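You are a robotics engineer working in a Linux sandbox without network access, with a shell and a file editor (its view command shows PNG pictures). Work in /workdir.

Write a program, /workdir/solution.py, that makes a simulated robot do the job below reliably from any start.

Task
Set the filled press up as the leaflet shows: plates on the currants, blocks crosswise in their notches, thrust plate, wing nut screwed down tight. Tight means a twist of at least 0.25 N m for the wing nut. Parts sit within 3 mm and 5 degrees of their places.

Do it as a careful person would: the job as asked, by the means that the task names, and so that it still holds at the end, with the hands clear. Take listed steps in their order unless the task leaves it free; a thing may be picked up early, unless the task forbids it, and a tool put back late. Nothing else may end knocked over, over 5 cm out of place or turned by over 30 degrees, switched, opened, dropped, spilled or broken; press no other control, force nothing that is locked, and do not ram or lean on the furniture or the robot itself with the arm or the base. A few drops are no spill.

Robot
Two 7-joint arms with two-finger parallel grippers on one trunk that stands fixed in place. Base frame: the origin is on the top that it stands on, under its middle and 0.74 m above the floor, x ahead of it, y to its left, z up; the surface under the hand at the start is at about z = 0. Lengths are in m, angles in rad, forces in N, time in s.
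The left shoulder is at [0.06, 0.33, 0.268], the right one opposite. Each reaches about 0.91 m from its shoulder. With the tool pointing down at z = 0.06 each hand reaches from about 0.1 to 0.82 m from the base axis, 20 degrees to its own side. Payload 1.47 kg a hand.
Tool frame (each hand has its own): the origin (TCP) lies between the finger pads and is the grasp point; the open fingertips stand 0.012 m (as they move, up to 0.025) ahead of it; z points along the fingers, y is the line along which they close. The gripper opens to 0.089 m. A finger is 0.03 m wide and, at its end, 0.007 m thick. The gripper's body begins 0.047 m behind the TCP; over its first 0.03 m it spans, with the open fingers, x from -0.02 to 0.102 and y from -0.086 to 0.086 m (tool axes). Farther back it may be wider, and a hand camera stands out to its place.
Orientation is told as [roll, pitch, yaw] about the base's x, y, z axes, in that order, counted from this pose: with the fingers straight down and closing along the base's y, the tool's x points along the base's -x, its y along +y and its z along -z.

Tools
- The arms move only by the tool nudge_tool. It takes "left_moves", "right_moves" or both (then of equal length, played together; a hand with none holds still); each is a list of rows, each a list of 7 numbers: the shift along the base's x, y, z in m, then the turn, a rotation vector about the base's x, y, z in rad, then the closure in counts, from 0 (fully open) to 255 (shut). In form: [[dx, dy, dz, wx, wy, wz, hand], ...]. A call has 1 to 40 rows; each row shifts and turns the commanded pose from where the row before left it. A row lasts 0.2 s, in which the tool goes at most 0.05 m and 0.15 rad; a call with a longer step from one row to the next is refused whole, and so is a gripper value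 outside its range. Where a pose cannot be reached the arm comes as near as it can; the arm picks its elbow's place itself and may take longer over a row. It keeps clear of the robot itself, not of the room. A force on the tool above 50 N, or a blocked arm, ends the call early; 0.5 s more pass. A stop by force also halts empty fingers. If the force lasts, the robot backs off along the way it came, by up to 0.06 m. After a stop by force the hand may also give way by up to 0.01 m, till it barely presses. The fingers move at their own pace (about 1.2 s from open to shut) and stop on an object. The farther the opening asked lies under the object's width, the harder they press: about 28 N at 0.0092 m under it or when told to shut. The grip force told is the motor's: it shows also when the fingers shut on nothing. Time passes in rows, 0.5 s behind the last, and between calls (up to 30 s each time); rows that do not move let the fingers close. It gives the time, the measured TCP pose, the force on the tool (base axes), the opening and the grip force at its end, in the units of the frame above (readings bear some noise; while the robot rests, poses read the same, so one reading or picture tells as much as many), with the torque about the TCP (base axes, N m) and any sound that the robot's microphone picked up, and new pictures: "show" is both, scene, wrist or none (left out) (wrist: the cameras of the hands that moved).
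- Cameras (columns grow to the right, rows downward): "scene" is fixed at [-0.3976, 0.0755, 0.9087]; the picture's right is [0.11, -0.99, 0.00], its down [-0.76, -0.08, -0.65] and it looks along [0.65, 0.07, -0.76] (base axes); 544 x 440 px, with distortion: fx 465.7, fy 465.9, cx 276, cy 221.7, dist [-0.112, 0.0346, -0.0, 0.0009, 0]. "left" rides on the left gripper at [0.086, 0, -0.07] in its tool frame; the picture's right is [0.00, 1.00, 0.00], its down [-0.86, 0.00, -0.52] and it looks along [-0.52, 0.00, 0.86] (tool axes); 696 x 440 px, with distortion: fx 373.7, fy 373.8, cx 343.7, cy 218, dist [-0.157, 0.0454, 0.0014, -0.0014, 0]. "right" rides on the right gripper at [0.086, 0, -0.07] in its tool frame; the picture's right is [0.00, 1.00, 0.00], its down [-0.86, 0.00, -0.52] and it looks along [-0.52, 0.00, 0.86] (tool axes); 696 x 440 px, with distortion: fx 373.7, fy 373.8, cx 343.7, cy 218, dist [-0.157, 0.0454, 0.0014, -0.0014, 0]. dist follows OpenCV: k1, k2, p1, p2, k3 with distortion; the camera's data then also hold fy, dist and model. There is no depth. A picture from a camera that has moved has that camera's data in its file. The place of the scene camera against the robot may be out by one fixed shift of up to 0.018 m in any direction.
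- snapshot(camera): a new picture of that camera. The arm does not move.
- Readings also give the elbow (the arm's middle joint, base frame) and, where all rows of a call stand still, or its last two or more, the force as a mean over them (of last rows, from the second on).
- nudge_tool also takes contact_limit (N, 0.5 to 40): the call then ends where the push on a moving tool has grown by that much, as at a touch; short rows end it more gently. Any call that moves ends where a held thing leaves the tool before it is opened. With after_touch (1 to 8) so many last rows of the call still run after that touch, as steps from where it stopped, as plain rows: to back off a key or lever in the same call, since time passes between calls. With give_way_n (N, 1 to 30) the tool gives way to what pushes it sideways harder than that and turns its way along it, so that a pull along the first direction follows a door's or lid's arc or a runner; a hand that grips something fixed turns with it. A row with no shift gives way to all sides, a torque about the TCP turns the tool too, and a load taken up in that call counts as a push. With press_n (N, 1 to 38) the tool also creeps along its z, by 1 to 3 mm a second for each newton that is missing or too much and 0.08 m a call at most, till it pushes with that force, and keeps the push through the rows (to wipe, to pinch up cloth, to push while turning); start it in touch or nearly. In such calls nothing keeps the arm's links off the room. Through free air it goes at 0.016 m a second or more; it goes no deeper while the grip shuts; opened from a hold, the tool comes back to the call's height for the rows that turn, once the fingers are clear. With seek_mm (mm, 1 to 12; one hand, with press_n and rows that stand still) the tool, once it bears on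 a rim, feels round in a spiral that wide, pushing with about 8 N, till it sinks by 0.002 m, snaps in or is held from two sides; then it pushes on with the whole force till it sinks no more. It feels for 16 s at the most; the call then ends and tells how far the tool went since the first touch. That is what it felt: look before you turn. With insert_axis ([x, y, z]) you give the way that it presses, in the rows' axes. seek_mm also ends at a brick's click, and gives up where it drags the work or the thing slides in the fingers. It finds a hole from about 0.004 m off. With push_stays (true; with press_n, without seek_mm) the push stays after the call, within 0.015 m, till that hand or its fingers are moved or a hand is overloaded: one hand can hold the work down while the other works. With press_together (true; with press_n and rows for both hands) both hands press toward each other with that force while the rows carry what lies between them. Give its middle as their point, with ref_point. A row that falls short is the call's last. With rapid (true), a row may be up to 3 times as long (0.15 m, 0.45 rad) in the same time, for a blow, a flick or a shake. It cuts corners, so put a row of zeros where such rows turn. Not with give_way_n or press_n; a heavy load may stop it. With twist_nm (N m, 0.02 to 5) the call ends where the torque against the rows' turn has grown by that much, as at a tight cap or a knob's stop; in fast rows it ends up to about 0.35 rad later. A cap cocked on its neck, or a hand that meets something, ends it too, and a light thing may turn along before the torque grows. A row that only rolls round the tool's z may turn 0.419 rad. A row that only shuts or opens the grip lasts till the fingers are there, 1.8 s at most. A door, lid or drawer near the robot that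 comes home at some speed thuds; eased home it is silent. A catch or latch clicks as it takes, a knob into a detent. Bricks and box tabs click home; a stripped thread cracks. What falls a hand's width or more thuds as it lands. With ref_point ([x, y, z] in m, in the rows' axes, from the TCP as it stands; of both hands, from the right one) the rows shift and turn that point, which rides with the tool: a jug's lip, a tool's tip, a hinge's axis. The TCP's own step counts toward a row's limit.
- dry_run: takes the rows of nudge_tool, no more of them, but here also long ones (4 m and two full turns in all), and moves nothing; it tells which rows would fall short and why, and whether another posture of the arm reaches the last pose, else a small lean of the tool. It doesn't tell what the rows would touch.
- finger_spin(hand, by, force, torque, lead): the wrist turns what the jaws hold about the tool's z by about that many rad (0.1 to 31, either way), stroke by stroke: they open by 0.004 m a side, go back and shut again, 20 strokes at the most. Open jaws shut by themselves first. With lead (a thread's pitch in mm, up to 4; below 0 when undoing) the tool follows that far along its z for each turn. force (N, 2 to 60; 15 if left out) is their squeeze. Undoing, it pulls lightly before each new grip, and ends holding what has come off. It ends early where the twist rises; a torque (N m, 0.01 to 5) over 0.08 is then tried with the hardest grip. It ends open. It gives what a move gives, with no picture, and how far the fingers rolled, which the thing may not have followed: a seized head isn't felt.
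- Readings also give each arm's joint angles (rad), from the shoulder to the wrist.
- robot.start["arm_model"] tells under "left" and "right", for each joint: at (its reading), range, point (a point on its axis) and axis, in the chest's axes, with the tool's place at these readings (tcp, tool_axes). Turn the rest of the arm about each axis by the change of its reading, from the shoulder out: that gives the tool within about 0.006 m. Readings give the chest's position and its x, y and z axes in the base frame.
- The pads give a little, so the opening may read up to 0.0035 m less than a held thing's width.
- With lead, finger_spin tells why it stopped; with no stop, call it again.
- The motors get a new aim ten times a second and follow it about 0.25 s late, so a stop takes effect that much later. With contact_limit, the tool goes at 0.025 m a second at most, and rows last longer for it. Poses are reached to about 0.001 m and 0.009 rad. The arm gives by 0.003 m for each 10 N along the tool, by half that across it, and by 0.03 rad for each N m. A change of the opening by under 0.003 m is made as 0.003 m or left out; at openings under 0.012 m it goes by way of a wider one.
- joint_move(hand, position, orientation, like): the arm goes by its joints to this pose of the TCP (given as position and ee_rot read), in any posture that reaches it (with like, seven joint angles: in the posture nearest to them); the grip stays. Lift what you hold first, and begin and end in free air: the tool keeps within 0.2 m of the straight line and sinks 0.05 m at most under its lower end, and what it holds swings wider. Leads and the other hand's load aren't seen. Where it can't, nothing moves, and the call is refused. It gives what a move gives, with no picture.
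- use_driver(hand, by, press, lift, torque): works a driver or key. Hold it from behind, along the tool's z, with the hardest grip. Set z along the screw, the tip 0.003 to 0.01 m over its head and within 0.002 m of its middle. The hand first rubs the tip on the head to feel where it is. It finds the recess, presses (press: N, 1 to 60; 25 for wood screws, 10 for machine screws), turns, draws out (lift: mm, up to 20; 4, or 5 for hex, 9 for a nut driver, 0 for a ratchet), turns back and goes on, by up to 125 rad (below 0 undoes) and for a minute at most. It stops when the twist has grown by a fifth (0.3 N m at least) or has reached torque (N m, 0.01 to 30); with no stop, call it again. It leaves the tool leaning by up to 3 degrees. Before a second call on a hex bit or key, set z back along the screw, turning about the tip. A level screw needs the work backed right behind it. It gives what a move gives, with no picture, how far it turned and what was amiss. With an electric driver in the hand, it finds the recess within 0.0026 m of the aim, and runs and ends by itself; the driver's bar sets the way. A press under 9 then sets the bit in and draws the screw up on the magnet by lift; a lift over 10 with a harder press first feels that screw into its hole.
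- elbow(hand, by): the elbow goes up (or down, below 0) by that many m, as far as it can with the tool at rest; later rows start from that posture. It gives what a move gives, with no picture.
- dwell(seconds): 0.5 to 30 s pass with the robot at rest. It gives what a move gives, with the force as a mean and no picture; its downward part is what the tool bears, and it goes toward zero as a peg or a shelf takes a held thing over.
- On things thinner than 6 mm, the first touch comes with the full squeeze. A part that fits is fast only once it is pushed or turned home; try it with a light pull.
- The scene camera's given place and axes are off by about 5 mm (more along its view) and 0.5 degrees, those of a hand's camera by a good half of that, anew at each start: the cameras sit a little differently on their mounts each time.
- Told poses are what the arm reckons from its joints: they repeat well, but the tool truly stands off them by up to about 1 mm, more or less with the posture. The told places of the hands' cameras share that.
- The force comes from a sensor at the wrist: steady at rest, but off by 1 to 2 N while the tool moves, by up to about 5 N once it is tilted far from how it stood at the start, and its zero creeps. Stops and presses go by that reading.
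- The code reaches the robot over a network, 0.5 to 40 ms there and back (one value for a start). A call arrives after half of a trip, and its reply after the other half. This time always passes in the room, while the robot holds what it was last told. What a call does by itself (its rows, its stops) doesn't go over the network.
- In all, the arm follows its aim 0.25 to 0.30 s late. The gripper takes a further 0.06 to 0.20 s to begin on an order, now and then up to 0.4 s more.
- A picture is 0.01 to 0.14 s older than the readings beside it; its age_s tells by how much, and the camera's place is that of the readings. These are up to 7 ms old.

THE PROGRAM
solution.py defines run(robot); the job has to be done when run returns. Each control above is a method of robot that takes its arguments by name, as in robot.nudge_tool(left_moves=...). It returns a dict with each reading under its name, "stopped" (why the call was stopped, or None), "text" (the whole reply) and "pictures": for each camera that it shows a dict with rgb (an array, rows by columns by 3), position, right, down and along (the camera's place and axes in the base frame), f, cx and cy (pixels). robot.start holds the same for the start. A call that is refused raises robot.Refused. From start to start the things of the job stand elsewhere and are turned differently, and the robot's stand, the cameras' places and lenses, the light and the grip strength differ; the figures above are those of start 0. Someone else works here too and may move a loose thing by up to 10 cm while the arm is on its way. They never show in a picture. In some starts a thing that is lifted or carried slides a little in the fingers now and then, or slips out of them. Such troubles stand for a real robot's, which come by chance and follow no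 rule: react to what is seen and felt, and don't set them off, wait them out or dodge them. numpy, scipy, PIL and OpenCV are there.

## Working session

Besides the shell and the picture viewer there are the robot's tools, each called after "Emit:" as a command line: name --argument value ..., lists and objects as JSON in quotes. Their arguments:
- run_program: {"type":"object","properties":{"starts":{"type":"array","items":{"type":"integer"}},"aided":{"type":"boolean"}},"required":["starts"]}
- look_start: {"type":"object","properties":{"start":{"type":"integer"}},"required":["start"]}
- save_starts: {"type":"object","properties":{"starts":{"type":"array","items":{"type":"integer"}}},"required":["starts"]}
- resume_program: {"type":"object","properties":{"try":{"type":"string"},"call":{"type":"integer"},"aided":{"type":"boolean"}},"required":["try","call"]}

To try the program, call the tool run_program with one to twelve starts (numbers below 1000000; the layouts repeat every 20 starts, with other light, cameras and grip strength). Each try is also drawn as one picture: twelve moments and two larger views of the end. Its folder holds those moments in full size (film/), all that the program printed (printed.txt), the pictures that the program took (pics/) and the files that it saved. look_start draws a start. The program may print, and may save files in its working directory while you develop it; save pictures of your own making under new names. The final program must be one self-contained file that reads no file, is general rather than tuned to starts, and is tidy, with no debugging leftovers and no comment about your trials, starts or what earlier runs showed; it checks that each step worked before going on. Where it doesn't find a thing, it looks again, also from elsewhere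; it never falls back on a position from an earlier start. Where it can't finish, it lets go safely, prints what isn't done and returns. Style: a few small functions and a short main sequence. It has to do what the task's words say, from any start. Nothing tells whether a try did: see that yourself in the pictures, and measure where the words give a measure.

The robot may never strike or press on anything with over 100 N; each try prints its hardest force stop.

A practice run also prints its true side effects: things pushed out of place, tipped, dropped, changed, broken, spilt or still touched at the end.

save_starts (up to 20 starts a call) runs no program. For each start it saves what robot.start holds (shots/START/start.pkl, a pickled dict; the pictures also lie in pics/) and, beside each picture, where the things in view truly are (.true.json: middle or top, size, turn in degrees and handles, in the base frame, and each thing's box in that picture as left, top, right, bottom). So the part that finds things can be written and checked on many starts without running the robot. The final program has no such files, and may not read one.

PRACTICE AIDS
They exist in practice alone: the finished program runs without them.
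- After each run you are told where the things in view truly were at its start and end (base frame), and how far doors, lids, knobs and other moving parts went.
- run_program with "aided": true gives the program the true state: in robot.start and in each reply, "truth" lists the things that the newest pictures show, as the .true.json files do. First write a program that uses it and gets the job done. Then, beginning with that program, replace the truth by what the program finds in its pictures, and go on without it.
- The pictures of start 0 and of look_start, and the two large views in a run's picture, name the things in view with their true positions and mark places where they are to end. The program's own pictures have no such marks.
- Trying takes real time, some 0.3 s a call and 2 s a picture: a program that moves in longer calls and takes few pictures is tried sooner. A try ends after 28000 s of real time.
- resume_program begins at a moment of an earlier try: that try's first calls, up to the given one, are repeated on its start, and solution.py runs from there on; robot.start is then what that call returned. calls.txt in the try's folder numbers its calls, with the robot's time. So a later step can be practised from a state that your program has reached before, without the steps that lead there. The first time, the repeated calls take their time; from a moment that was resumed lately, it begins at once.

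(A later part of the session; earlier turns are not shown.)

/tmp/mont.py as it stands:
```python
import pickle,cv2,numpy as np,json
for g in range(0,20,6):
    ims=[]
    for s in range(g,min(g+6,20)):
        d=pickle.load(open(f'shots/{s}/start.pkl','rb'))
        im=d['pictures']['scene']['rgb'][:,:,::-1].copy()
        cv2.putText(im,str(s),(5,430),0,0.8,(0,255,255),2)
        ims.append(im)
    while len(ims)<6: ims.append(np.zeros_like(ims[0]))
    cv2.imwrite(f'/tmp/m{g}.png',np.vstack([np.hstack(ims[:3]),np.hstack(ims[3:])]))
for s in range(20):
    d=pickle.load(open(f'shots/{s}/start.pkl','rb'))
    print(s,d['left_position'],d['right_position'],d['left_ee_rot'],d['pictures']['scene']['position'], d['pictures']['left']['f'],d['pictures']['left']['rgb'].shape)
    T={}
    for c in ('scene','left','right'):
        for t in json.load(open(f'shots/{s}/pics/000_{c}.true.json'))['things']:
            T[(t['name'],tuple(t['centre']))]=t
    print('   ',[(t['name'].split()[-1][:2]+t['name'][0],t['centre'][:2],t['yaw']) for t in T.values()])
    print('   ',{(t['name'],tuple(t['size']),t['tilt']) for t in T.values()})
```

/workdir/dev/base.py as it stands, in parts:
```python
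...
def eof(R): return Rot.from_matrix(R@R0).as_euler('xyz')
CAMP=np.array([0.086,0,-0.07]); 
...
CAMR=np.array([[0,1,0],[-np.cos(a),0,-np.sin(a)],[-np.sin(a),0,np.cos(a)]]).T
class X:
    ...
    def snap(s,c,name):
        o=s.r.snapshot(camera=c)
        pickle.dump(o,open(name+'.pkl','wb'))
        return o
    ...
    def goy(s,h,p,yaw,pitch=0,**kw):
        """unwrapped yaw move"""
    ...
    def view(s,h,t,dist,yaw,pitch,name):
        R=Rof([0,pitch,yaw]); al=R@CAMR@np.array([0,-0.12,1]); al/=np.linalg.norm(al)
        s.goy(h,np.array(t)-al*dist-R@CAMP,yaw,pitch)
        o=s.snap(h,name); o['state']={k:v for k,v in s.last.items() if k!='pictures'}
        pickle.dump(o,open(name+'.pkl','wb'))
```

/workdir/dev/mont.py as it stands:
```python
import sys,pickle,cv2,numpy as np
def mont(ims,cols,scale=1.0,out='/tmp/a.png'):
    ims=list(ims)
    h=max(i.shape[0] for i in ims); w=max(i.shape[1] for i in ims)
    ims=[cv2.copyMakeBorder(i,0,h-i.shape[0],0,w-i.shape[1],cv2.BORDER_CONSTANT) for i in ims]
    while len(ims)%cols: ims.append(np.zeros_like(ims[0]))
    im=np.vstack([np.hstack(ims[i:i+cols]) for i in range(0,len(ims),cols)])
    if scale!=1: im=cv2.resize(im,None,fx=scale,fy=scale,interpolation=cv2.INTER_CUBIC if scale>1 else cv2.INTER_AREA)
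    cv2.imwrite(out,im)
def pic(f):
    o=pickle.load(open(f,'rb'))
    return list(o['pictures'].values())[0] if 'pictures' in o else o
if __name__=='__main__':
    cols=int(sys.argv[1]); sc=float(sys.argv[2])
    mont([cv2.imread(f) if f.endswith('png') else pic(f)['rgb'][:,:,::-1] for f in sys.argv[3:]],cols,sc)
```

View /tmp/b.png

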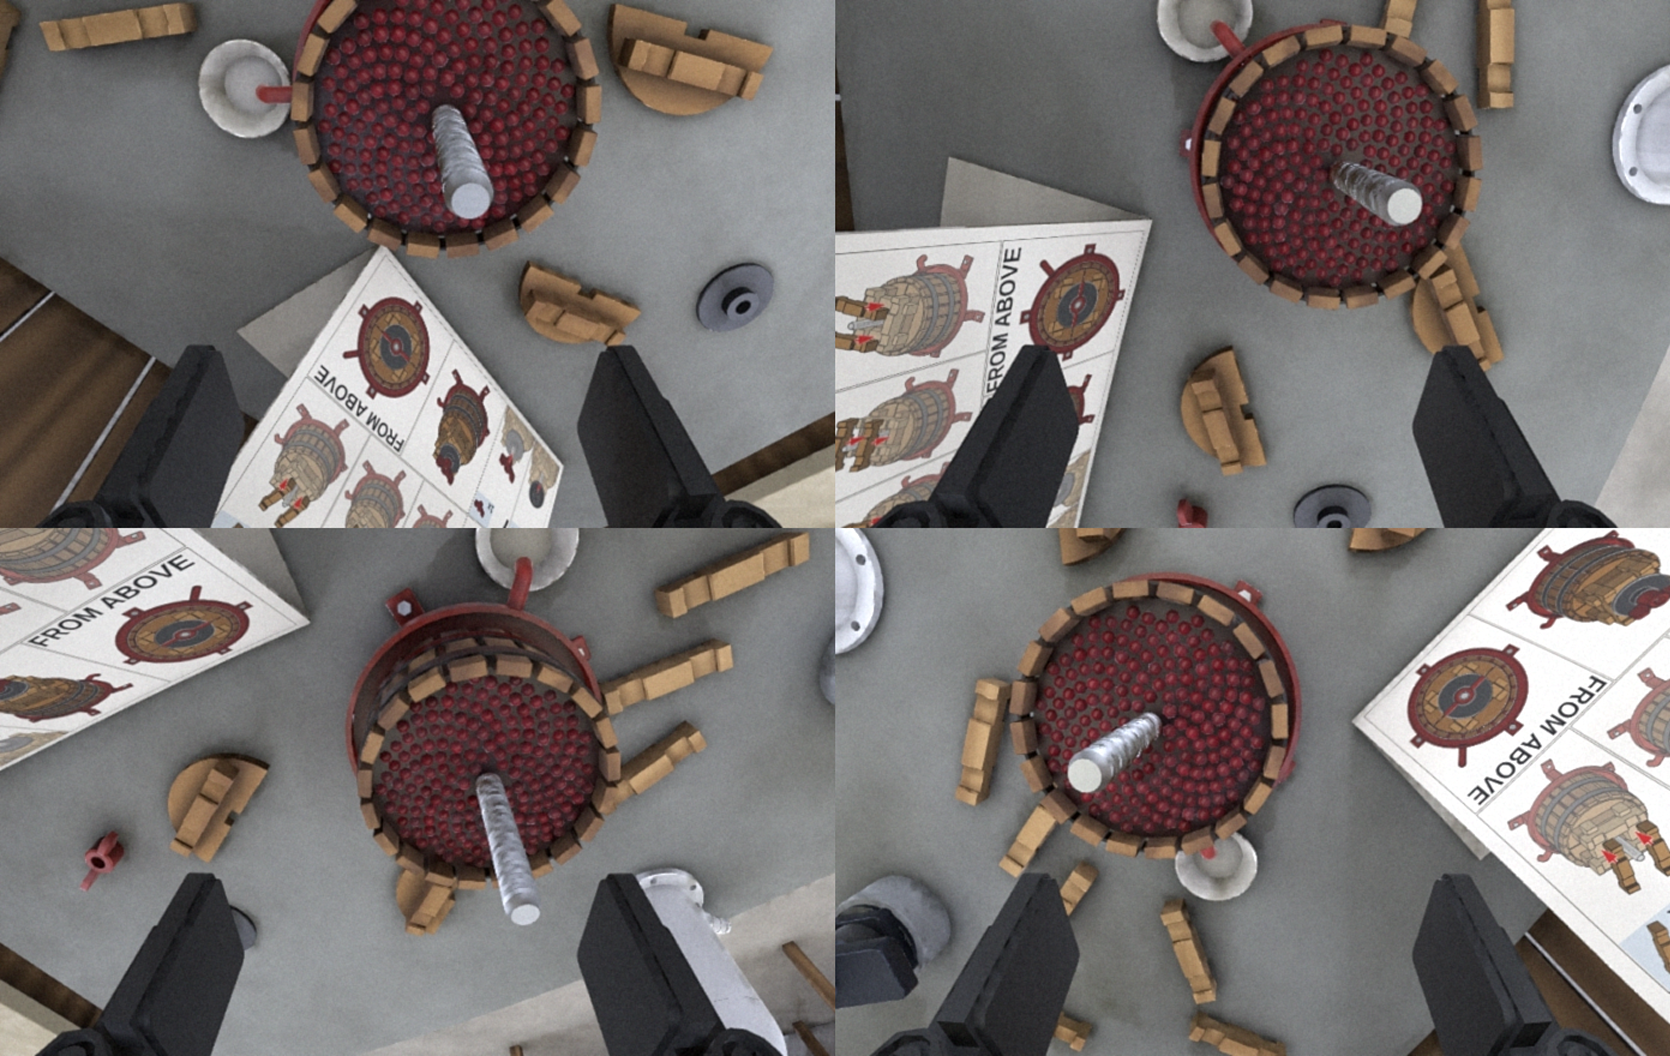

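View /tmp/a.png

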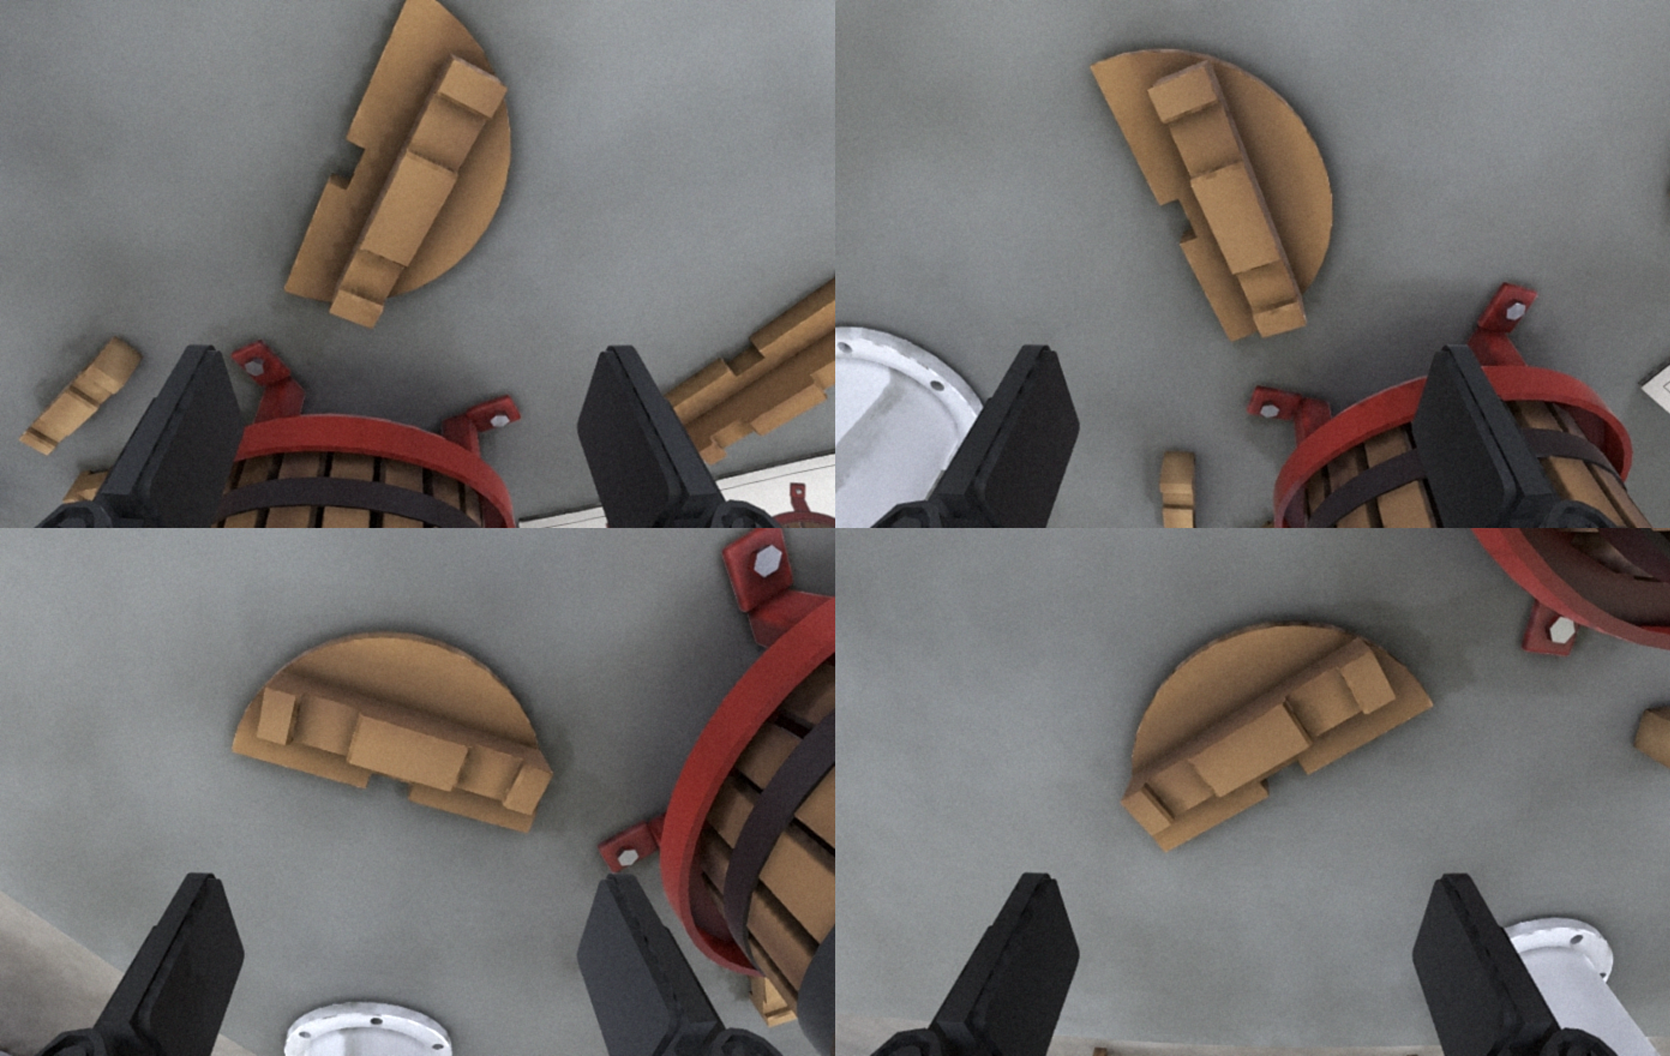

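```bash
cd /workdir && R=runs/004_start11; python3 - <<'E'
import sys; sys.path.insert(0,'dev')
from mont import *
R='runs/004_start11/'
ims=[pic(R+n+'.pkl')['rgb'][50:300,200:500,::-1] for n in 'thrust0 thrust2 nut0 nut1 nut2 nut3 block0 block1 block2 block3 block4 plate5'.split()]
mont(ims,4,1.5)
E
```

```text
(no output)
```

View /tmp/a.png

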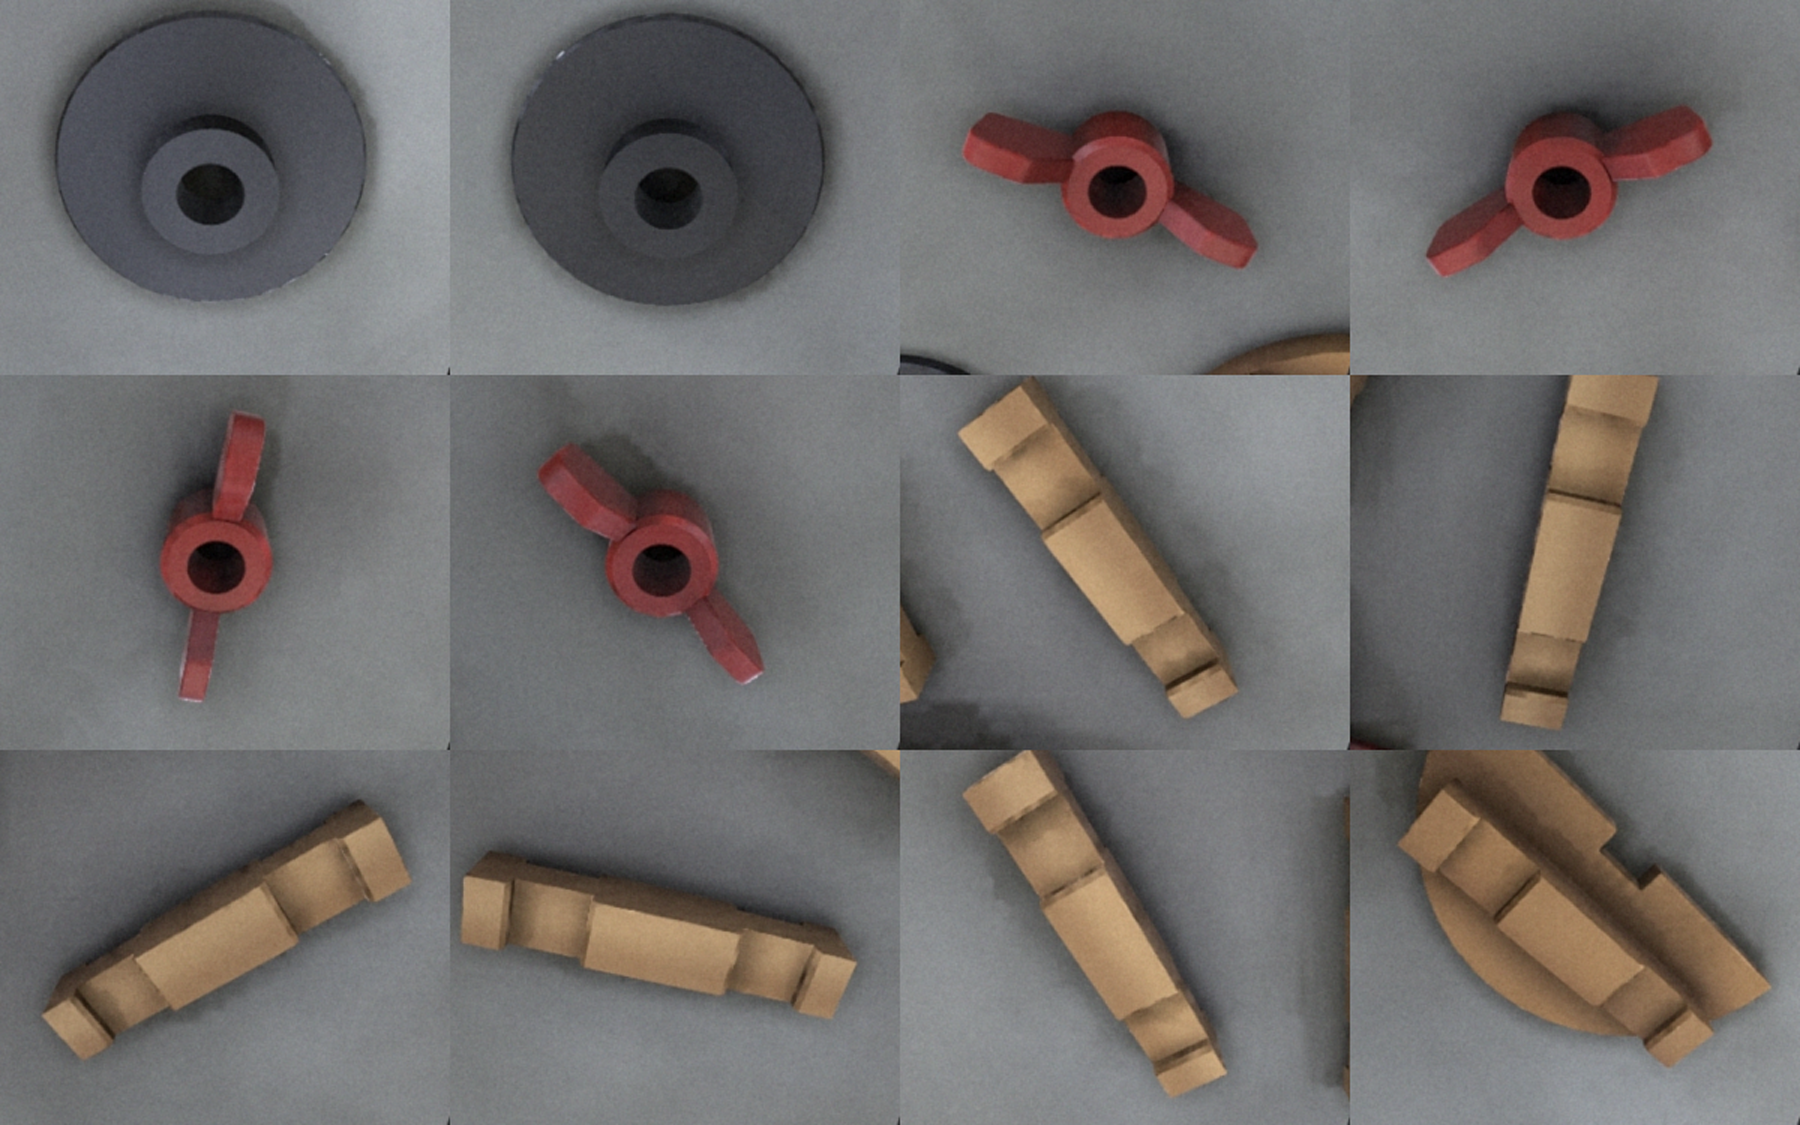

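```bash
cd /workdir && cat > dev/geo.py <<'E'
import sys,pickle,glob,cv2,numpy as np
sys.path.insert(0,'/workdir/dev')
from mont import mont,pic
from scipy.spatial.transform import Rotation as Rot
from scipy.optimize import least_squares
R0=np.diag([-1.,1,-1])
def Rof(e): return Rot.from_euler('xyz',e).as_matrix()@R0
def camR(p):
    U,_,V=np.linalg.svd(np.c_[p['right'],p['down'],p['along']]); return U@V
def K(p): return np.array([[p['f'],0,p['cx']],[0,p['fy'],p['cy']],[0,0,1]])
def pose(p,c):
    R=camR(p); return p['position']+R@c[:3], R@Rot.from_rotvec(c[3:6]).as_matrix()
def proj(p,X,c=np.zeros(6)):
    t,R=pose(p,c); q=(np.asarray(X)-t)@R; x=q[...,0]/q[...,2]; y=q[...,1]/q[...,2]
    k1,k2,p1,p2,_=p['dist']; r=x*x+y*y; g=1+k1*r+k2*r*r
    s=1+(c[6] if len(c)>6 else 0)
    return np.stack([p['f']*s*(x*g+2*p1*x*y+p2*(r+2*x*x))+p['cx'],p['fy']*s*(y*g+p1*(r+2*y*y)+2*p2*x*y)+p['cy']],-1)
def rays(p,uv,c=np.zeros(6)):
    t,R=pose(p,c); k=K(p); s=1+(c[6] if len(c)>6 else 0); k[0,0]*=s;k[1,1]*=s
    n=cv2.undistortPointsIter(np.asarray(uv,float).reshape(-1,1,2),k,p['dist'],None,None,(3,30,1e-9)).reshape(-1,2)
    d=np.c_[n,np.ones(len(n))]@R.T
    return t,d/np.linalg.norm(d,axis=1)[:,None]
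def tri(ps,uvs,c):
    A=0;b=0
    for p,uv in zip(ps,uvs):
        t,d=rays(p,[uv],c); M=np.eye(3)-np.outer(d[0],d[0]); A=A+M;b=b+M@t
    X=np.linalg.solve(A,b); return X,[np.round(proj(p,X,c)-uv,1) for p,uv in zip(ps,uvs)]
def onz(p,uv,z,c=np.zeros(6)):
    t,d=rays(p,uv,c); return t+d*((z-t[2])/d[:,2])[:,None]
E
cat > /tmp/ba.py <<'E'
from geo import *
fs=sorted(glob.glob('runs/004_start11/*.pkl'))
P=[pic(f) for f in fs]
for f in fs[:3]:
    o=pickle.load(open(f,'rb')); s=o['state']; p=pic(f)
    R=Rof(s['left_ee_rot']); print(R.T@(p['position']-s['left_position']), np.round(R.T@camR(p),4).T.tolist(),p['age_s'])
sift=cv2.SIFT_create(contrastThreshold=0.02)
F=[sift.detectAndCompute(cv2.cvtColor(p['rgb'],cv2.COLOR_RGB2GRAY),None) for p in P]
M=[]
def err(c,i,j,a,b):
    t1,d1=rays(P[i],a,c); t2,d2=rays(P[j],b,c)
    n=np.cross(d1,d2); nn=np.linalg.norm(n,axis=1); e=n@(t2-t1)/nn
    l1=np.einsum('ij,ij->i',np.cross(t2-t1,d2),n)/nn**2; l2=np.einsum('ij,ij->i',np.cross(t2-t1,d1),n)/nn**2
    return e/np.hypot(l1,l2)*373,l1,l2
for i in range(len(P)):
    for j in range(i):
        m=[a for a,b in cv2.BFMatcher().knnMatch(F[i][1],F[j][1],k=2) if a.distance<0.65*b.distance]
        if len(m)<10: continue
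        a=np.array([F[i][0][x.queryIdx].pt for x in m]); b=np.array([F[j][0][x.trainIdx].pt for x in m])
        e,l1,l2=err(np.zeros(6),i,j,a,b); ok=(abs(e)<8)&(l1>0.08)&(l2>0.08)&(np.linalg.norm(a-b,axis=1)>4)
        if ok.sum()>=10: M.append((i,j,a[ok],b[ok]))
print(len(M),sum(len(m[2]) for m in M))
for n in (6,7):
    f=lambda c:np.concatenate([err(c,*m)[0] for m in M])
    r=least_squares(f,np.zeros(n),loss='cauchy',f_scale=0.5,x_scale=1e-3)
    print(np.round(r.x*1000,2),np.median(abs(f(np.zeros(n)))),np.median(abs(r.fun)), np.sqrt(np.diag(np.linalg.inv(r.jac.T@r.jac)))*500)
for m in M: print(fs[m[0]][17:-4],fs[m[1]][17:-4],len(m[2]),np.round(np.median(err(r.x,*m)[0]),2),end=' | ')
E
PYTHONPATH=dev python3 /tmp/ba.py
```

```text
Traceback (most recent call last):
  File "/tmp/ba.py", line 1, in <module>
    from geo import *
  File "/workdir/dev/geo.py", line 1, in <module>
    import sys,pickle,glob,cv2,numpy as np
ModuleNotFoundError: No module named 'cv2'
```

```bash
cd /workdir && echo $PYTHONPATH; PYTHONPATH=$PYTHONPATH:dev python3 /tmp/ba.py
```

```text
[ 0.08652514  0.0003774  -0.06963992] [[0.0002, 1.0, 0.0003], [-0.8553, 0.0003, -0.5181], [-0.5181, -0.0002, 0.8553]] 0.025
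[ 0.08647478  0.0003208  -0.06967309] [[-0.0016, 1.0, 0.0019], [-0.8561, -0.0004, -0.5168], [-0.5168, -0.0024, 0.8561]] 0.047
[ 0.08599329  0.00045285 -0.06953129] [[-0.0008, 1.0, 0.0012], [-0.8561, -0.0001, -0.5169], [-0.5169, -0.0014, 0.8561]] 0.026
24 1040
[ 0.33  0.33  4.78  1.09  0.6  -2.21] 0.39787219363840076 0.26188886555039903 [0.1130887  0.18796607 0.60668022 0.47530523 0.44393047 1.32613669]
[ 0.24  0.08  2.54 -0.17  0.74 -1.74  5.6 ] 0.39787219363840076 0.25767299349880113 [0.12867078 0.2168985  1.197442   0.72424009 0.47631706 1.38896321
 2.54415403]
block3 block2 10 -0.68 | block4 block3 11 0.29 | nut2 nut0 10 -0.54 | nut3 nut0 30 -0.25 | nut3 nut2 18 -0.38 | plate5 plate0 10 0.29 | press0 plate4 14 0.04 | press1 press0 119 0.15 | press2 press1 50 0.11 | press3 press1 27 -0.25 | press3 press2 25 -0.43 | press4 press0 11 0.36 | press4 press1 23 -0.01 | press4 press3 14 0.2 | press5 press0 87 0.36 | press5 press1 150 -0.12 | press5 press2 24 -0.69 | press5 press3 25 0.09 | press5 press4 59 0.02 | press6 press0 89 0.38 | press6 press1 69 -0.08 | press6 press3 12 0.11 | press6 press4 21 -0.24 | press6 press5 132 -0.03 | 
```

```bash
cd /workdir && cat dev/base.py > solution.py && cat >> solution.py <<'E'
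def rep(tag,o):
    p=o['pictures']['left']; R=np.c_[p['right'],p['down'],p['along']]@CAMR.T
    print(tag,o.get('clock'),o.get('left_position'),o.get('left_ee_rot'),np.round(p['position']-R@CAMP,4),np.round(eof(R),4),p['age_s'],o.get('left_wrist_force'))
def run(robot):
    x=X(robot)
    x.goy('right',[0.25,-0.3,0.4],0)
    x.goy('left',[0.33,0.34,0.12],0.3)
    for i in range(3):
        rep('snap',x.snap('left',f's{i}'))
        o=robot.dwell(seconds=0.5); print(o['clock'],o['left_position'],o['left_ee_rot'])
    for i,d in enumerate([(0,0,0,0),(0.0003,0,0,0),(0.0003,0,0,0),(0.0003,0,0,0),(-0.0003,0,0,0),(-0.0003,0,0,0),(0,0.0005,0,0),(0,0.0005,0,0),(0,-0.001,0,0),(0,0,0,0.003),(0,0,0,0.003),(0,0,0,-0.006),(0.01,0,0,0),(-0.01,0,0,0),(0,0,0,0)]):
        o=robot.nudge_tool(left_moves=[[d[0],d[1],d[2],0,0,d[3],0],[0,0,0,0,0,0,0]],show='wrist')
        rep(str(d),o); pickle.dump(o,open(f't{i:02d}.pkl','wb'))
    x.last=o
    x.goy('left',[0.33,0.34,0.12],2.9)
    x.view('left',[0.328,0.341,0.02],0.18,np.radians(171),-0.55,'sideplate0')
    x.goy('left',[0.45,0.42,0.12],2.9)
    x.goy('left',[0.55,0.48,0.12],2.3)
    x.view('left',[0.554,0.479,0.01],0.16,0.8,-0.55,'sidethrust')
    x.goy('left',[0.6,0.45,0.12],-0.0)
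    x.view('left',[0.679,0.385,0.02],0.17,-0.2,-0.55,'sidenut')
    x.goy('left',[0.55,0.45,0.15],1.0)
    x.goy('left',[0.45,0.4,0.25],4.2)
    x.view('left',[0.37,0.12,0.16],0.27,4.4,-0.6,'sidepress0')
    x.view('left',[0.37,0.12,0.22],0.2,4.4,-0.6,'sidepress1')
    x.goy('left',[0.35,0.2,0.35],4.2)
    x.goy('left',[0.2,0.15,0.3],2.6)
    x.view('left',[0.17,0.157,0.012],0.17,np.radians(147),-0.5,'sideblock')
    x.goy('left',[0.17,0.157,0.1],np.radians(57))
    x.goy('left',[0.17,0.157,0.1],np.radians(57),0); x.g['left']=120
    x.goy('left',[0.17,0.157,0.06],np.radians(57)); x.snap('left','pre')
    x.goy('left',[0.17,0.157,0.024],np.radians(57)); print(x.last['text']); x.snap('left','at')
    x.g['left']=255
    x.last=robot.nudge_tool(left_moves=[[0,0,0,0,0,0,255]]); print(x.last['text']); x.snap('left','grip')
    x.goy('left',[0.17,0.157,0.15],np.radians(57)); print(x.last['text']); x.snap('left','held')
    x.goy('left',[0.17,0.157,0.035],np.radians(57))
    o=robot.nudge_tool(left_moves=[[0,0,-0.002,0,0,0,255]]*10,contact_limit=3); print(o['text'])
    x.last=robot.nudge_tool(left_moves=[[0,0,0,0,0,0,150]]); x.g['left']=150
    x.goy('left',[0.17,0.157,0.2],np.radians(57))
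    print(x.last['text'])
E
```

```text
(no output)
```

Emit:
run_program --starts '[11]'

```text
start 11: the program ran to its end; ended at 70 s after 57 calls; force stops 1, the hardest at 179 N; side effects: none; picture: runs/005_start11/film.png
truly, at the start (base frame, m): pressing plate middle [0.328, 0.341, 0.016], turned -99.0 degrees; pressing plate middle [0.565, 0.29, 0.016], turned -114.0 degrees; press block middle [0.197, 0.073, 0.012], turned 38.0 degrees; press block middle [0.182, -0.016, 0.012], turned -140.0 degrees; press block middle [0.296, -0.087, 0.012], turned -87.0 degrees; press block middle [0.317, -0.216, 0.012], turned -41.0 degrees; press block middle [0.17, 0.157, 0.012], turned -123.0 degrees; press block middle [0.108, -0.144, 0.012], turned -40.0 degrees; thrust plate middle [0.554, 0.479, 0.009], turned -138.0 degrees; wing nut middle [0.679, 0.385, 0.018], turned -116.0 degrees; juice dish middle [0.346, 0.007, 0.013], turned -135.0 degrees; leaflet middle [0.714, 0.142, 0.133], turned -146.0 degrees
truly, at the end (base frame, m): pressing plate middle [0.328, 0.341, 0.016], turned -99.0 degrees; pressing plate middle [0.565, 0.29, 0.016], turned -114.0 degrees; press block middle [0.197, 0.073, 0.012], turned 38.0 degrees; press block middle [0.182, -0.016, 0.012], turned -140.0 degrees; press block middle [0.296, -0.087, 0.012], turned -87.0 degrees; press block middle [0.317, -0.216, 0.012], turned -41.0 degrees; press block middle [0.171, 0.156, 0.012], turned -123.0 degrees; press block middle [0.108, -0.144, 0.012], turned -40.0 degrees; thrust plate middle [0.554, 0.479, 0.009], turned -138.0 degrees; wing nut middle [0.679, 0.385, 0.018], turned -116.0 degrees; juice dish middle [0.346, 0.007, 0.013], turned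 -135.0 degrees
0.01]
right_grip_width: 0.0889
right_grasp_force: 0.1
right_joint angles: [0.478, -0.923, -0.141, 2.234, -0.115, 1.824, -2.777]
right_elbow: [-0.1158, -0.4301, 0.486]
left joints allow a turn about the tool's z of: [2.967, -5.236]
chest position: [0.0, -0.0, 0.2681]
chest axes: [[1.0, 0.0, 0.0], [0.0, 1.0, 0.0], [0.0, 0.0, 1.0]]
stops so far: 1, the hardest at 179 N
goy left [0.17  0.157 0.035] 0.995 -> [0.1698, 0.1576, 0.0356] [0.004, 0.005, 0.991] [1.491, -0.616, -0.794, 3.131, -0.775, 0.621, -0.681] [0.0859, 0.472, 0.528] None []
clock: 67.3
left_position: [0.1703, 0.1562, 0.0252]
left_ee_rot: [0.004, 0.003, 0.989]
left_wrist_force: [-0.1, 0.3, 0.7]
left_torque: [-0.05, -0.03, 0.0]
left_grip_width: 0.0202
left_grasp_force: 20.8
left_joint angles: [1.508, -0.522, -0.817, 3.128, -0.791, 0.531, -0.672]
left_elbow: [0.0909, 0.4471, 0.5401]
right_position: [0.2499, -0.2998, 0.3999]
right_ee_rot: [0.0, -0.002, 0.0]
right_wrist_force: [0.0, 0.0, 0.2]
right_torque: [0.0, 0.01, 0.01]
right_grip_width: 0.0889
right_grasp_force: 0.1
right_joint angles: [0.478, -0.923, -0.141, 2.234, -0.115, 1.822, -2.777]
right_elbow: [-0.1158, -0.4301, 0.486]
left joints allow a turn about the tool's z of: [2.618, -4.014]
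chest position: [0.0, -0.0, 0.2681]
chest axes: [[1.0, 0.0, 0.0], [0.0, 1.0, 0.0], [0.0, 0.0, 1.0]]
stops so far: 1, the hardest at 179 N
stopped in row 7 (left hand): the force on the tool changed by as much as was asked; the commanded pose now lies on the row's line, as far along as the tool got
goy left [0.17  0.157 0.2  ] 0.995 -> [0.1693, 0.1579, 0.2005] [-0.005, 0.001, 0.995] [1.564, -1.141, -0.449, 2.85, -0.414, 1.4, -0.71] [0.0809, 0.577, 0.433] None []
clock: 70.0
left_position: [0.1693, 0.1579, 0.2005]
left_ee_rot: [-0.005, 0.001, 0.995]
left_wrist_force: [-0.2, 0.2, 0.0]
left_torque: [-0.05, -0.04, 0.01]
left_grip_width: 0.0371
left_grasp_force: 0.1
left_joint angles: [1.564, -1.141, -0.449, 2.85, -0.414, 1.4, -0.71]
left_elbow: [0.0809, 0.577, 0.433]
right_position: [0.2499, -0.2997, 0.3999]
right_ee_rot: [0.0, 0.0, 0.0]
right_wrist_force: [-0.1, 0.0, 0.3]
right_torque: [0.01, 0.0, 0.0]
right_grip_width: 0.0889
right_grasp_force: 0.2
right_joint angles: [0.478, -0.923, -0.141, 2.234, -0.115, 1.824, -2.777]
right_elbow: [-0.1158, -0.4301, 0.486]
left joints allow a turn about the tool's z of: [3.142, -4.712]
chest position: [0.0, -0.0, 0.2681]
chest axes: [[1.0, 0.0001, 0.0], [-0.0001, 1.0, 0.0], [0.0, 0.0, 1.0]]
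stops so far: 1, the hardest at 179 N
```

```bash
cd /workdir && grep -v -E "^(right|left|chest|clock)" runs/005_start11/printed.txt | cut -c1-330; grep -E "^left_(grip|grasp|pos|wrist)" runs/005_start11/printed.txt | paste - - - -
```

```text
goy right [ 0.25 -0.3   0.4 ] 0 -> [0.2498, -0.3001, 0.4] [0.002, -0.002, 0.0] [0.476, -0.923, -0.141, 2.234, -0.115, 1.822, -2.779] [-0.117, -0.43, 0.4859] None []
goy left [0.33 0.34 0.12] 0.3 -> [0.3286, 0.3396, 0.1202] [-0.004, 0.0, 0.299] [1.091, -1.176, -1.114, 2.789, -1.012, 1.346, -2.077] [-0.0191, 0.584, 0.4019] None []
snap None None None [0.3281 0.3399 0.1199] [-0.0032 -0.0008  0.2981] 0.031 None
5.7 [0.3289, 0.3398, 0.1205] [-0.002, 0.0, 0.299]
snap None None None [0.3285 0.34   0.1202] [-0.0027 -0.0016  0.2978] 0.032 None
6.7 [0.3289, 0.3397, 0.1205] [-0.002, 0.0, 0.299]
snap None None None [0.3284 0.34   0.1202] [-0.0027 -0.0016  0.2978] 0.021 None
7.8 [0.3289, 0.3398, 0.1205] [-0.002, 0.0, 0.299]
(0, 0, 0, 0) 8.7 [0.3289, 0.3397, 0.1205] [-0.002, 0.0, 0.299] [0.3284 0.34   0.1202] [-0.0027 -0.0016  0.2978] 0.034 [0.4, 0.5, -0.3]
(0.0003, 0, 0, 0) 9.7 [0.3301, 0.3404, 0.1204] [-0.002, 0.0, 0.299] [0.3297 0.3406 0.1199] [-0.003  -0.0016  0.2975] 0.032 [-0.1, 0.1, -0.5]
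(0.0003, 0, 0, 0) 10.6 [0.3301, 0.3404, 0.1204] [-0.002, 0.0, 0.299] [0.3296 0.3406 0.1199] [-0.003  -0.0017  0.2975] 0.03 [0.0, 0.1, -0.5]
(0.0003, 0, 0, 0) 11.6 [0.3301, 0.3404, 0.1204] [-0.002, 0.0, 0.299] [0.3297 0.3406 0.1199] [-0.003  -0.0017  0.2975] 0.028 [-0.2, 0.3, -0.6]
(-0.0003, 0, 0, 0) 12.6 [0.3301, 0.3404, 0.1204] [-0.002, 0.0, 0.299] [0.3296 0.3406 0.1199] [-0.003  -0.0017  0.2975] 0.036 [-0.1, 0.1, -0.5]
(-0.0003, 0, 0, 0) 13.5 [0.3301, 0.3404, 0.1204] [-0.002, 0.0, 0.299] [0.3297 0.3406 0.1199] [-0.003  -0.0017  0.2975] 0.034 [-0.1, 0.3, -0.5]
(0, 0.0005, 0, 0) 14.5 [0.3301, 0.3404, 0.1204] [-0.002, 0.0, 0.299] [0.3297 0.3406 0.1199] [-0.003  -0.0017  0.2975] 0.032 [-0.2, 0.1, -0.5]
(0, 0.0005, 0, 0) 15.4 [0.3305, 0.3414, 0.1205] [-0.002, 0.0, 0.299] [0.33   0.3415 0.1201] [-0.0032 -0.0015  0.2976] 0.04 [-0.2, 0.1, -0.1]
(0, -0.001, 0, 0) 16.4 [0.33, 0.3404, 0.1205] [-0.002, 0.0, 0.299] [0.3296 0.3406 0.1201] [-0.0026 -0.0019  0.2974] 0.038 [-0.2, 0.0, -0.1]
(0, 0, 0, 0.003) 17.4 [0.33, 0.3405, 0.1205] [-0.002, 0.0, 0.299] [0.3297 0.3407 0.1201] [-0.0029 -0.0019  0.2977] 0.036 [-0.2, 0.0, -0.3]
(0, 0, 0, 0.003) 18.3 [0.33, 0.3405, 0.1205] [-0.001, 0.0, 0.307] [0.3296 0.3408 0.12  ] [-0.0028 -0.0019  0.3065] 0.044 [-0.2, -0.1, -0.2]
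(0, 0, 0, -0.006) 19.3 [0.33, 0.3404, 0.1205] [-0.002, 0.0, 0.299] [0.3296 0.3406 0.12  ] [-0.0028 -0.002   0.2972] 0.032 [-0.3, 0.1, 0.1]
(0.01, 0, 0, 0) 20.2 [0.3399, 0.3405, 0.1202] [-0.002, 0.0, 0.299] [0.3395 0.3408 0.1196] [-0.0026 -0.0011  0.2972] 0.03 [0.0, 0.2, -0.6]
(-0.01, 0, 0, 0) 21.2 [0.3299, 0.3407, 0.1204] [-0.002, -0.002, 0.299] [0.3296 0.3407 0.1199] [-0.0031 -0.0023  0.2973] 0.051 [-0.3, 0.6, -0.1]
(0, 0, 0, 0) 22.2 [0.33, 0.3407, 0.1204] [-0.002, 0.0, 0.299] [0.3297 0.3409 0.1199] [-0.0027 -0.0018  0.2974] 0.025 [-0.1, 0.8, 0.0]
goy left [0.33 0.34 0.12] 2.9 -> [0.3297, 0.3403, 0.1204] [0.0, -0.002, 2.901] [0.714, -0.74, -0.803, 2.838, -0.628, 0.974, 0.209] [-0.044, 0.4699, 0.5091] None []
goy left [0.3665 0.3349 0.1064] 2.985 -> [0.3676, 0.3352, 0.1072] [0.005, -0.546, 2.985] [1.119, 0.202, -1.114, 2.299, 0.091, 1.297, -0.241] [0.1381, 0.2769, 0.5498] None []
goy left [0.45 0.42 0.12] 2.9 -> [0.449, 0.4201, 0.1196] [-0.004, -0.002, 2.902] [1.061, -0.227, -1.283, 2.447, -0.314, 0.785, -0.227] [0.079, 0.399, 0.557] None []
goy left [0.55 0.48 0.12] 2.3 -> [0.5501, 0.4801, 0.1204] [0.004, -0.002, 2.297] [1.855, -0.543, -2.04, 1.991, -0.59, 0.976, -0.735] [0.1531, 0.481, 0.507] None []
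goy left [0.5384 0.4629 0.0852] 0.8 -> [0.5377, 0.4636, 0.0843] [0.0, -0.551, 0.799] [1.801, -0.396, -2.023, 2.368, -1.531, 0.583, -1.337] [0.137, 0.4499, 0.53] None []
goy left [0.6  0.45 0.12] -0.0 -> [0.6004, 0.4493, 0.1205] [-0.007, 0.002, 0.0] [1.943, -0.86, -1.883, 1.782, -0.88, 1.197, -2.812] [0.191, 0.5291, 0.4469] None []
goy left [0.6489 0.3911 0.1008] -0.2 -> [0.6498, 0.3911, 0.1017] [0.007, -0.546, -0.199] [1.859, -0.887, -1.958, 2.066, -1.379, 0.475, -2.601] [0.174, 0.546, 0.4381] None []
goy left [0.55 0.45 0.15] 1.0 -> [0.5491, 0.4499, 0.1497] [-0.003, 0.0, 1.0] [1.744, -0.606, -1.819, 1.993, -0.672, 1.086, -1.911] [0.1409, 0.4962, 0.502] None []
goy left [0.45 0.4  0.25] 4.2 -> [0.451, 0.4007, 0.2508] [0.0, -0.005, -2.079] [0.663, -0.358, -0.752, 2.232, -0.257, 1.19, 1.103] [0.029, 0.399, 0.5559] None []
goy left [0.4069 0.2343 0.2912] 4.4 -> [0.4069, 0.2338, 0.2913] [0.0, -0.595, -1.887] [0.826, -0.419, -0.775, 2.231, 0.3, 1.358, 1.285] [0.0301, 0.417, 0.5511] None []
goy left [0.3885 0.1774 0.3148] 4.4 -> [0.3888, 0.1775, 0.3147] [0.0, -0.602, -1.882] [0.834, -0.464, -0.632, 2.25, 0.346, 1.325, 1.426] [0.02, 0.4199, 0.549] None []
goy left [0.35 0.2  0.35] 4.2 -> [0.3496, 0.1998, 0.3506] [0.007, -0.003, -2.082] [0.791, -0.572, -0.264, 2.19, -0.14, 1.501, 1.635] [-0.0118, 0.4219, 0.542] None []
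goy left [0.2  0.15 0.3 ] 2.6 -> [0.1992, 0.1496, 0.2996] [-0.011, 0.004, 2.592] [1.302, -0.927, -0.237, 2.527, -0.199, 1.532, 0.618] [0.0179, 0.53, 0.4849] None []
goy left [0.1923 0.1425 0.0943] 2.566 -> [0.1938, 0.1437, 0.1174] [-0.002, -0.451, 2.576] [1.421, -0.337, -0.581, 2.655, -0.042, 1.201, 0.361] [0.0802, 0.3889, 0.5588] stopped in row 6 (left hand): the force on the tool passed its limit at 179 N (the readings are from after the stop); the commanded pose is now the measured one [
goy left [0.17  0.157 0.1  ] 0.995 -> [0.1695, 0.1566, 0.1002] [-0.004, -0.007, 0.991] [1.489, -0.967, -0.62, 3.07, -0.6, 1.028, -0.705] [0.0731, 0.5489, 0.4701] None []
goy left [0.17  0.157 0.1  ] 0.995 -> [0.1701, 0.1572, 0.1005] [0.002, 0.003, 1.002] [1.478, -0.974, -0.628, 3.07, -0.599, 1.03, -0.71] [0.071, 0.55, 0.4681] None []
goy left [0.17  0.157 0.06 ] 0.995 -> [0.1705, 0.1564, 0.0602] [0.0, -0.002, 0.993] [1.482, -0.778, -0.728, 3.115, -0.714, 0.801, -0.688] [0.0789, 0.51, 0.504] None []
goy left [0.17  0.157 0.024] 0.995 -> [0.1701, 0.1568, 0.0239] [0.002, -0.004, 0.993] [1.506, -0.51, -0.808, 3.128, -0.792, 0.522, -0.66] [0.0912, 0.443, 0.542] None []
stops so far: 1, the hardest at 179 N
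stops so far: 1, the hardest at 179 N
goy left [0.17  0.157 0.15 ] 0.995 -> [0.1696, 0.1575, 0.1481] [0.0, -0.004, 0.997] [1.522, -1.089, -0.531, 2.976, -0.499, 1.237, -0.71] [0.075, 0.57, 0.4439] None []
stops so far: 1, the hardest at 179 N
goy left [0.17  0.157 0.035] 0.995 -> [0.1698, 0.1576, 0.0356] [0.004, 0.005, 0.991] [1.491, -0.616, -0.794, 3.131, -0.775, 0.621, -0.681] [0.0859, 0.472, 0.528] None []
stops so far: 1, the hardest at 179 N
stopped in row 7 (left hand): the force on the tool changed by as much as was asked; the commanded pose now lies on the row's line, as far along as the tool got
goy left [0.17  0.157 0.2  ] 0.995 -> [0.1693, 0.1579, 0.2005] [-0.005, 0.001, 0.995] [1.564, -1.141, -0.449, 2.85, -0.414, 1.4, -0.71] [0.0809, 0.577, 0.433] None []
stops so far: 1, the hardest at 179 N
left_position: [0.1701, 0.1568, 0.0239]	left_wrist_force: [0.0, 0.2, 0.4]	left_grip_width: 0.0468	left_grasp_force: 0.1
left_position: [0.1702, 0.1572, 0.0252]	left_wrist_force: [-0.2, 1.3, 4.7]	left_grip_width: 0.0202	left_grasp_force: 21.2
left_position: [0.1696, 0.1575, 0.1481]	left_wrist_force: [0.0, 0.5, -0.7]	left_grip_width: 0.0202	left_grasp_force: 21.1
left_position: [0.1703, 0.1562, 0.0252]	left_wrist_force: [-0.1, 0.3, 0.7]	left_grip_width: 0.0202	left_grasp_force: 20.8
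left_position: [0.1693, 0.1579, 0.2005]	left_wrist_force: [-0.2, 0.2, 0.0]	left_grip_width: 0.0371	left_grasp_force: 0.1
```

View /workdir/runs/005_start11/film.png

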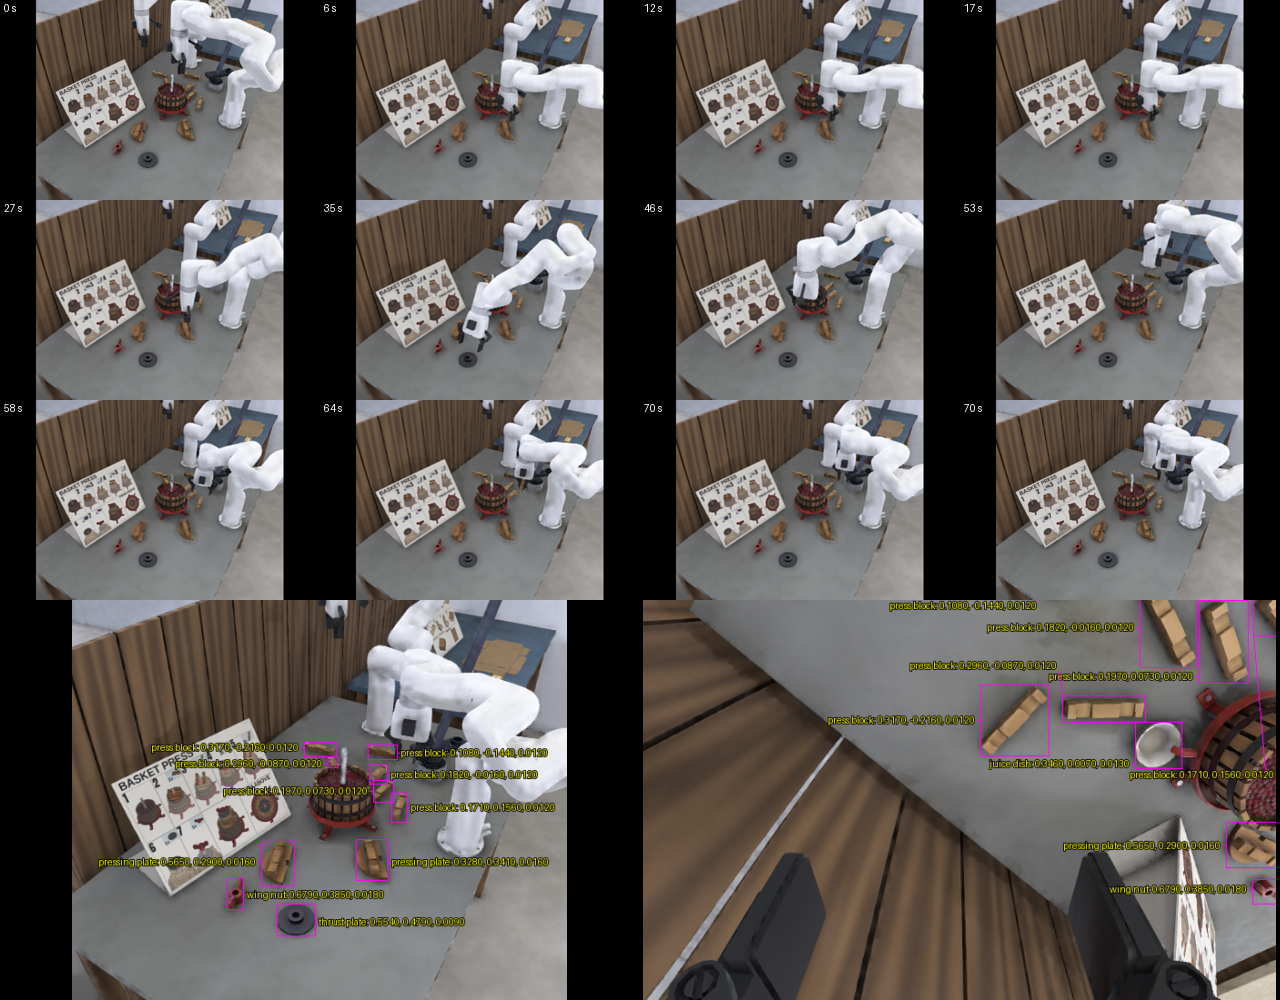

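```bash
cd /workdir && R=runs/005_start11; python3 dev/mont.py 3 0.9 $R/{sideplate0,sidethrust,sidenut,sidepress0,sidepress1,sideblock,pre,at,held}.pkl
```

```text
(no output)
```

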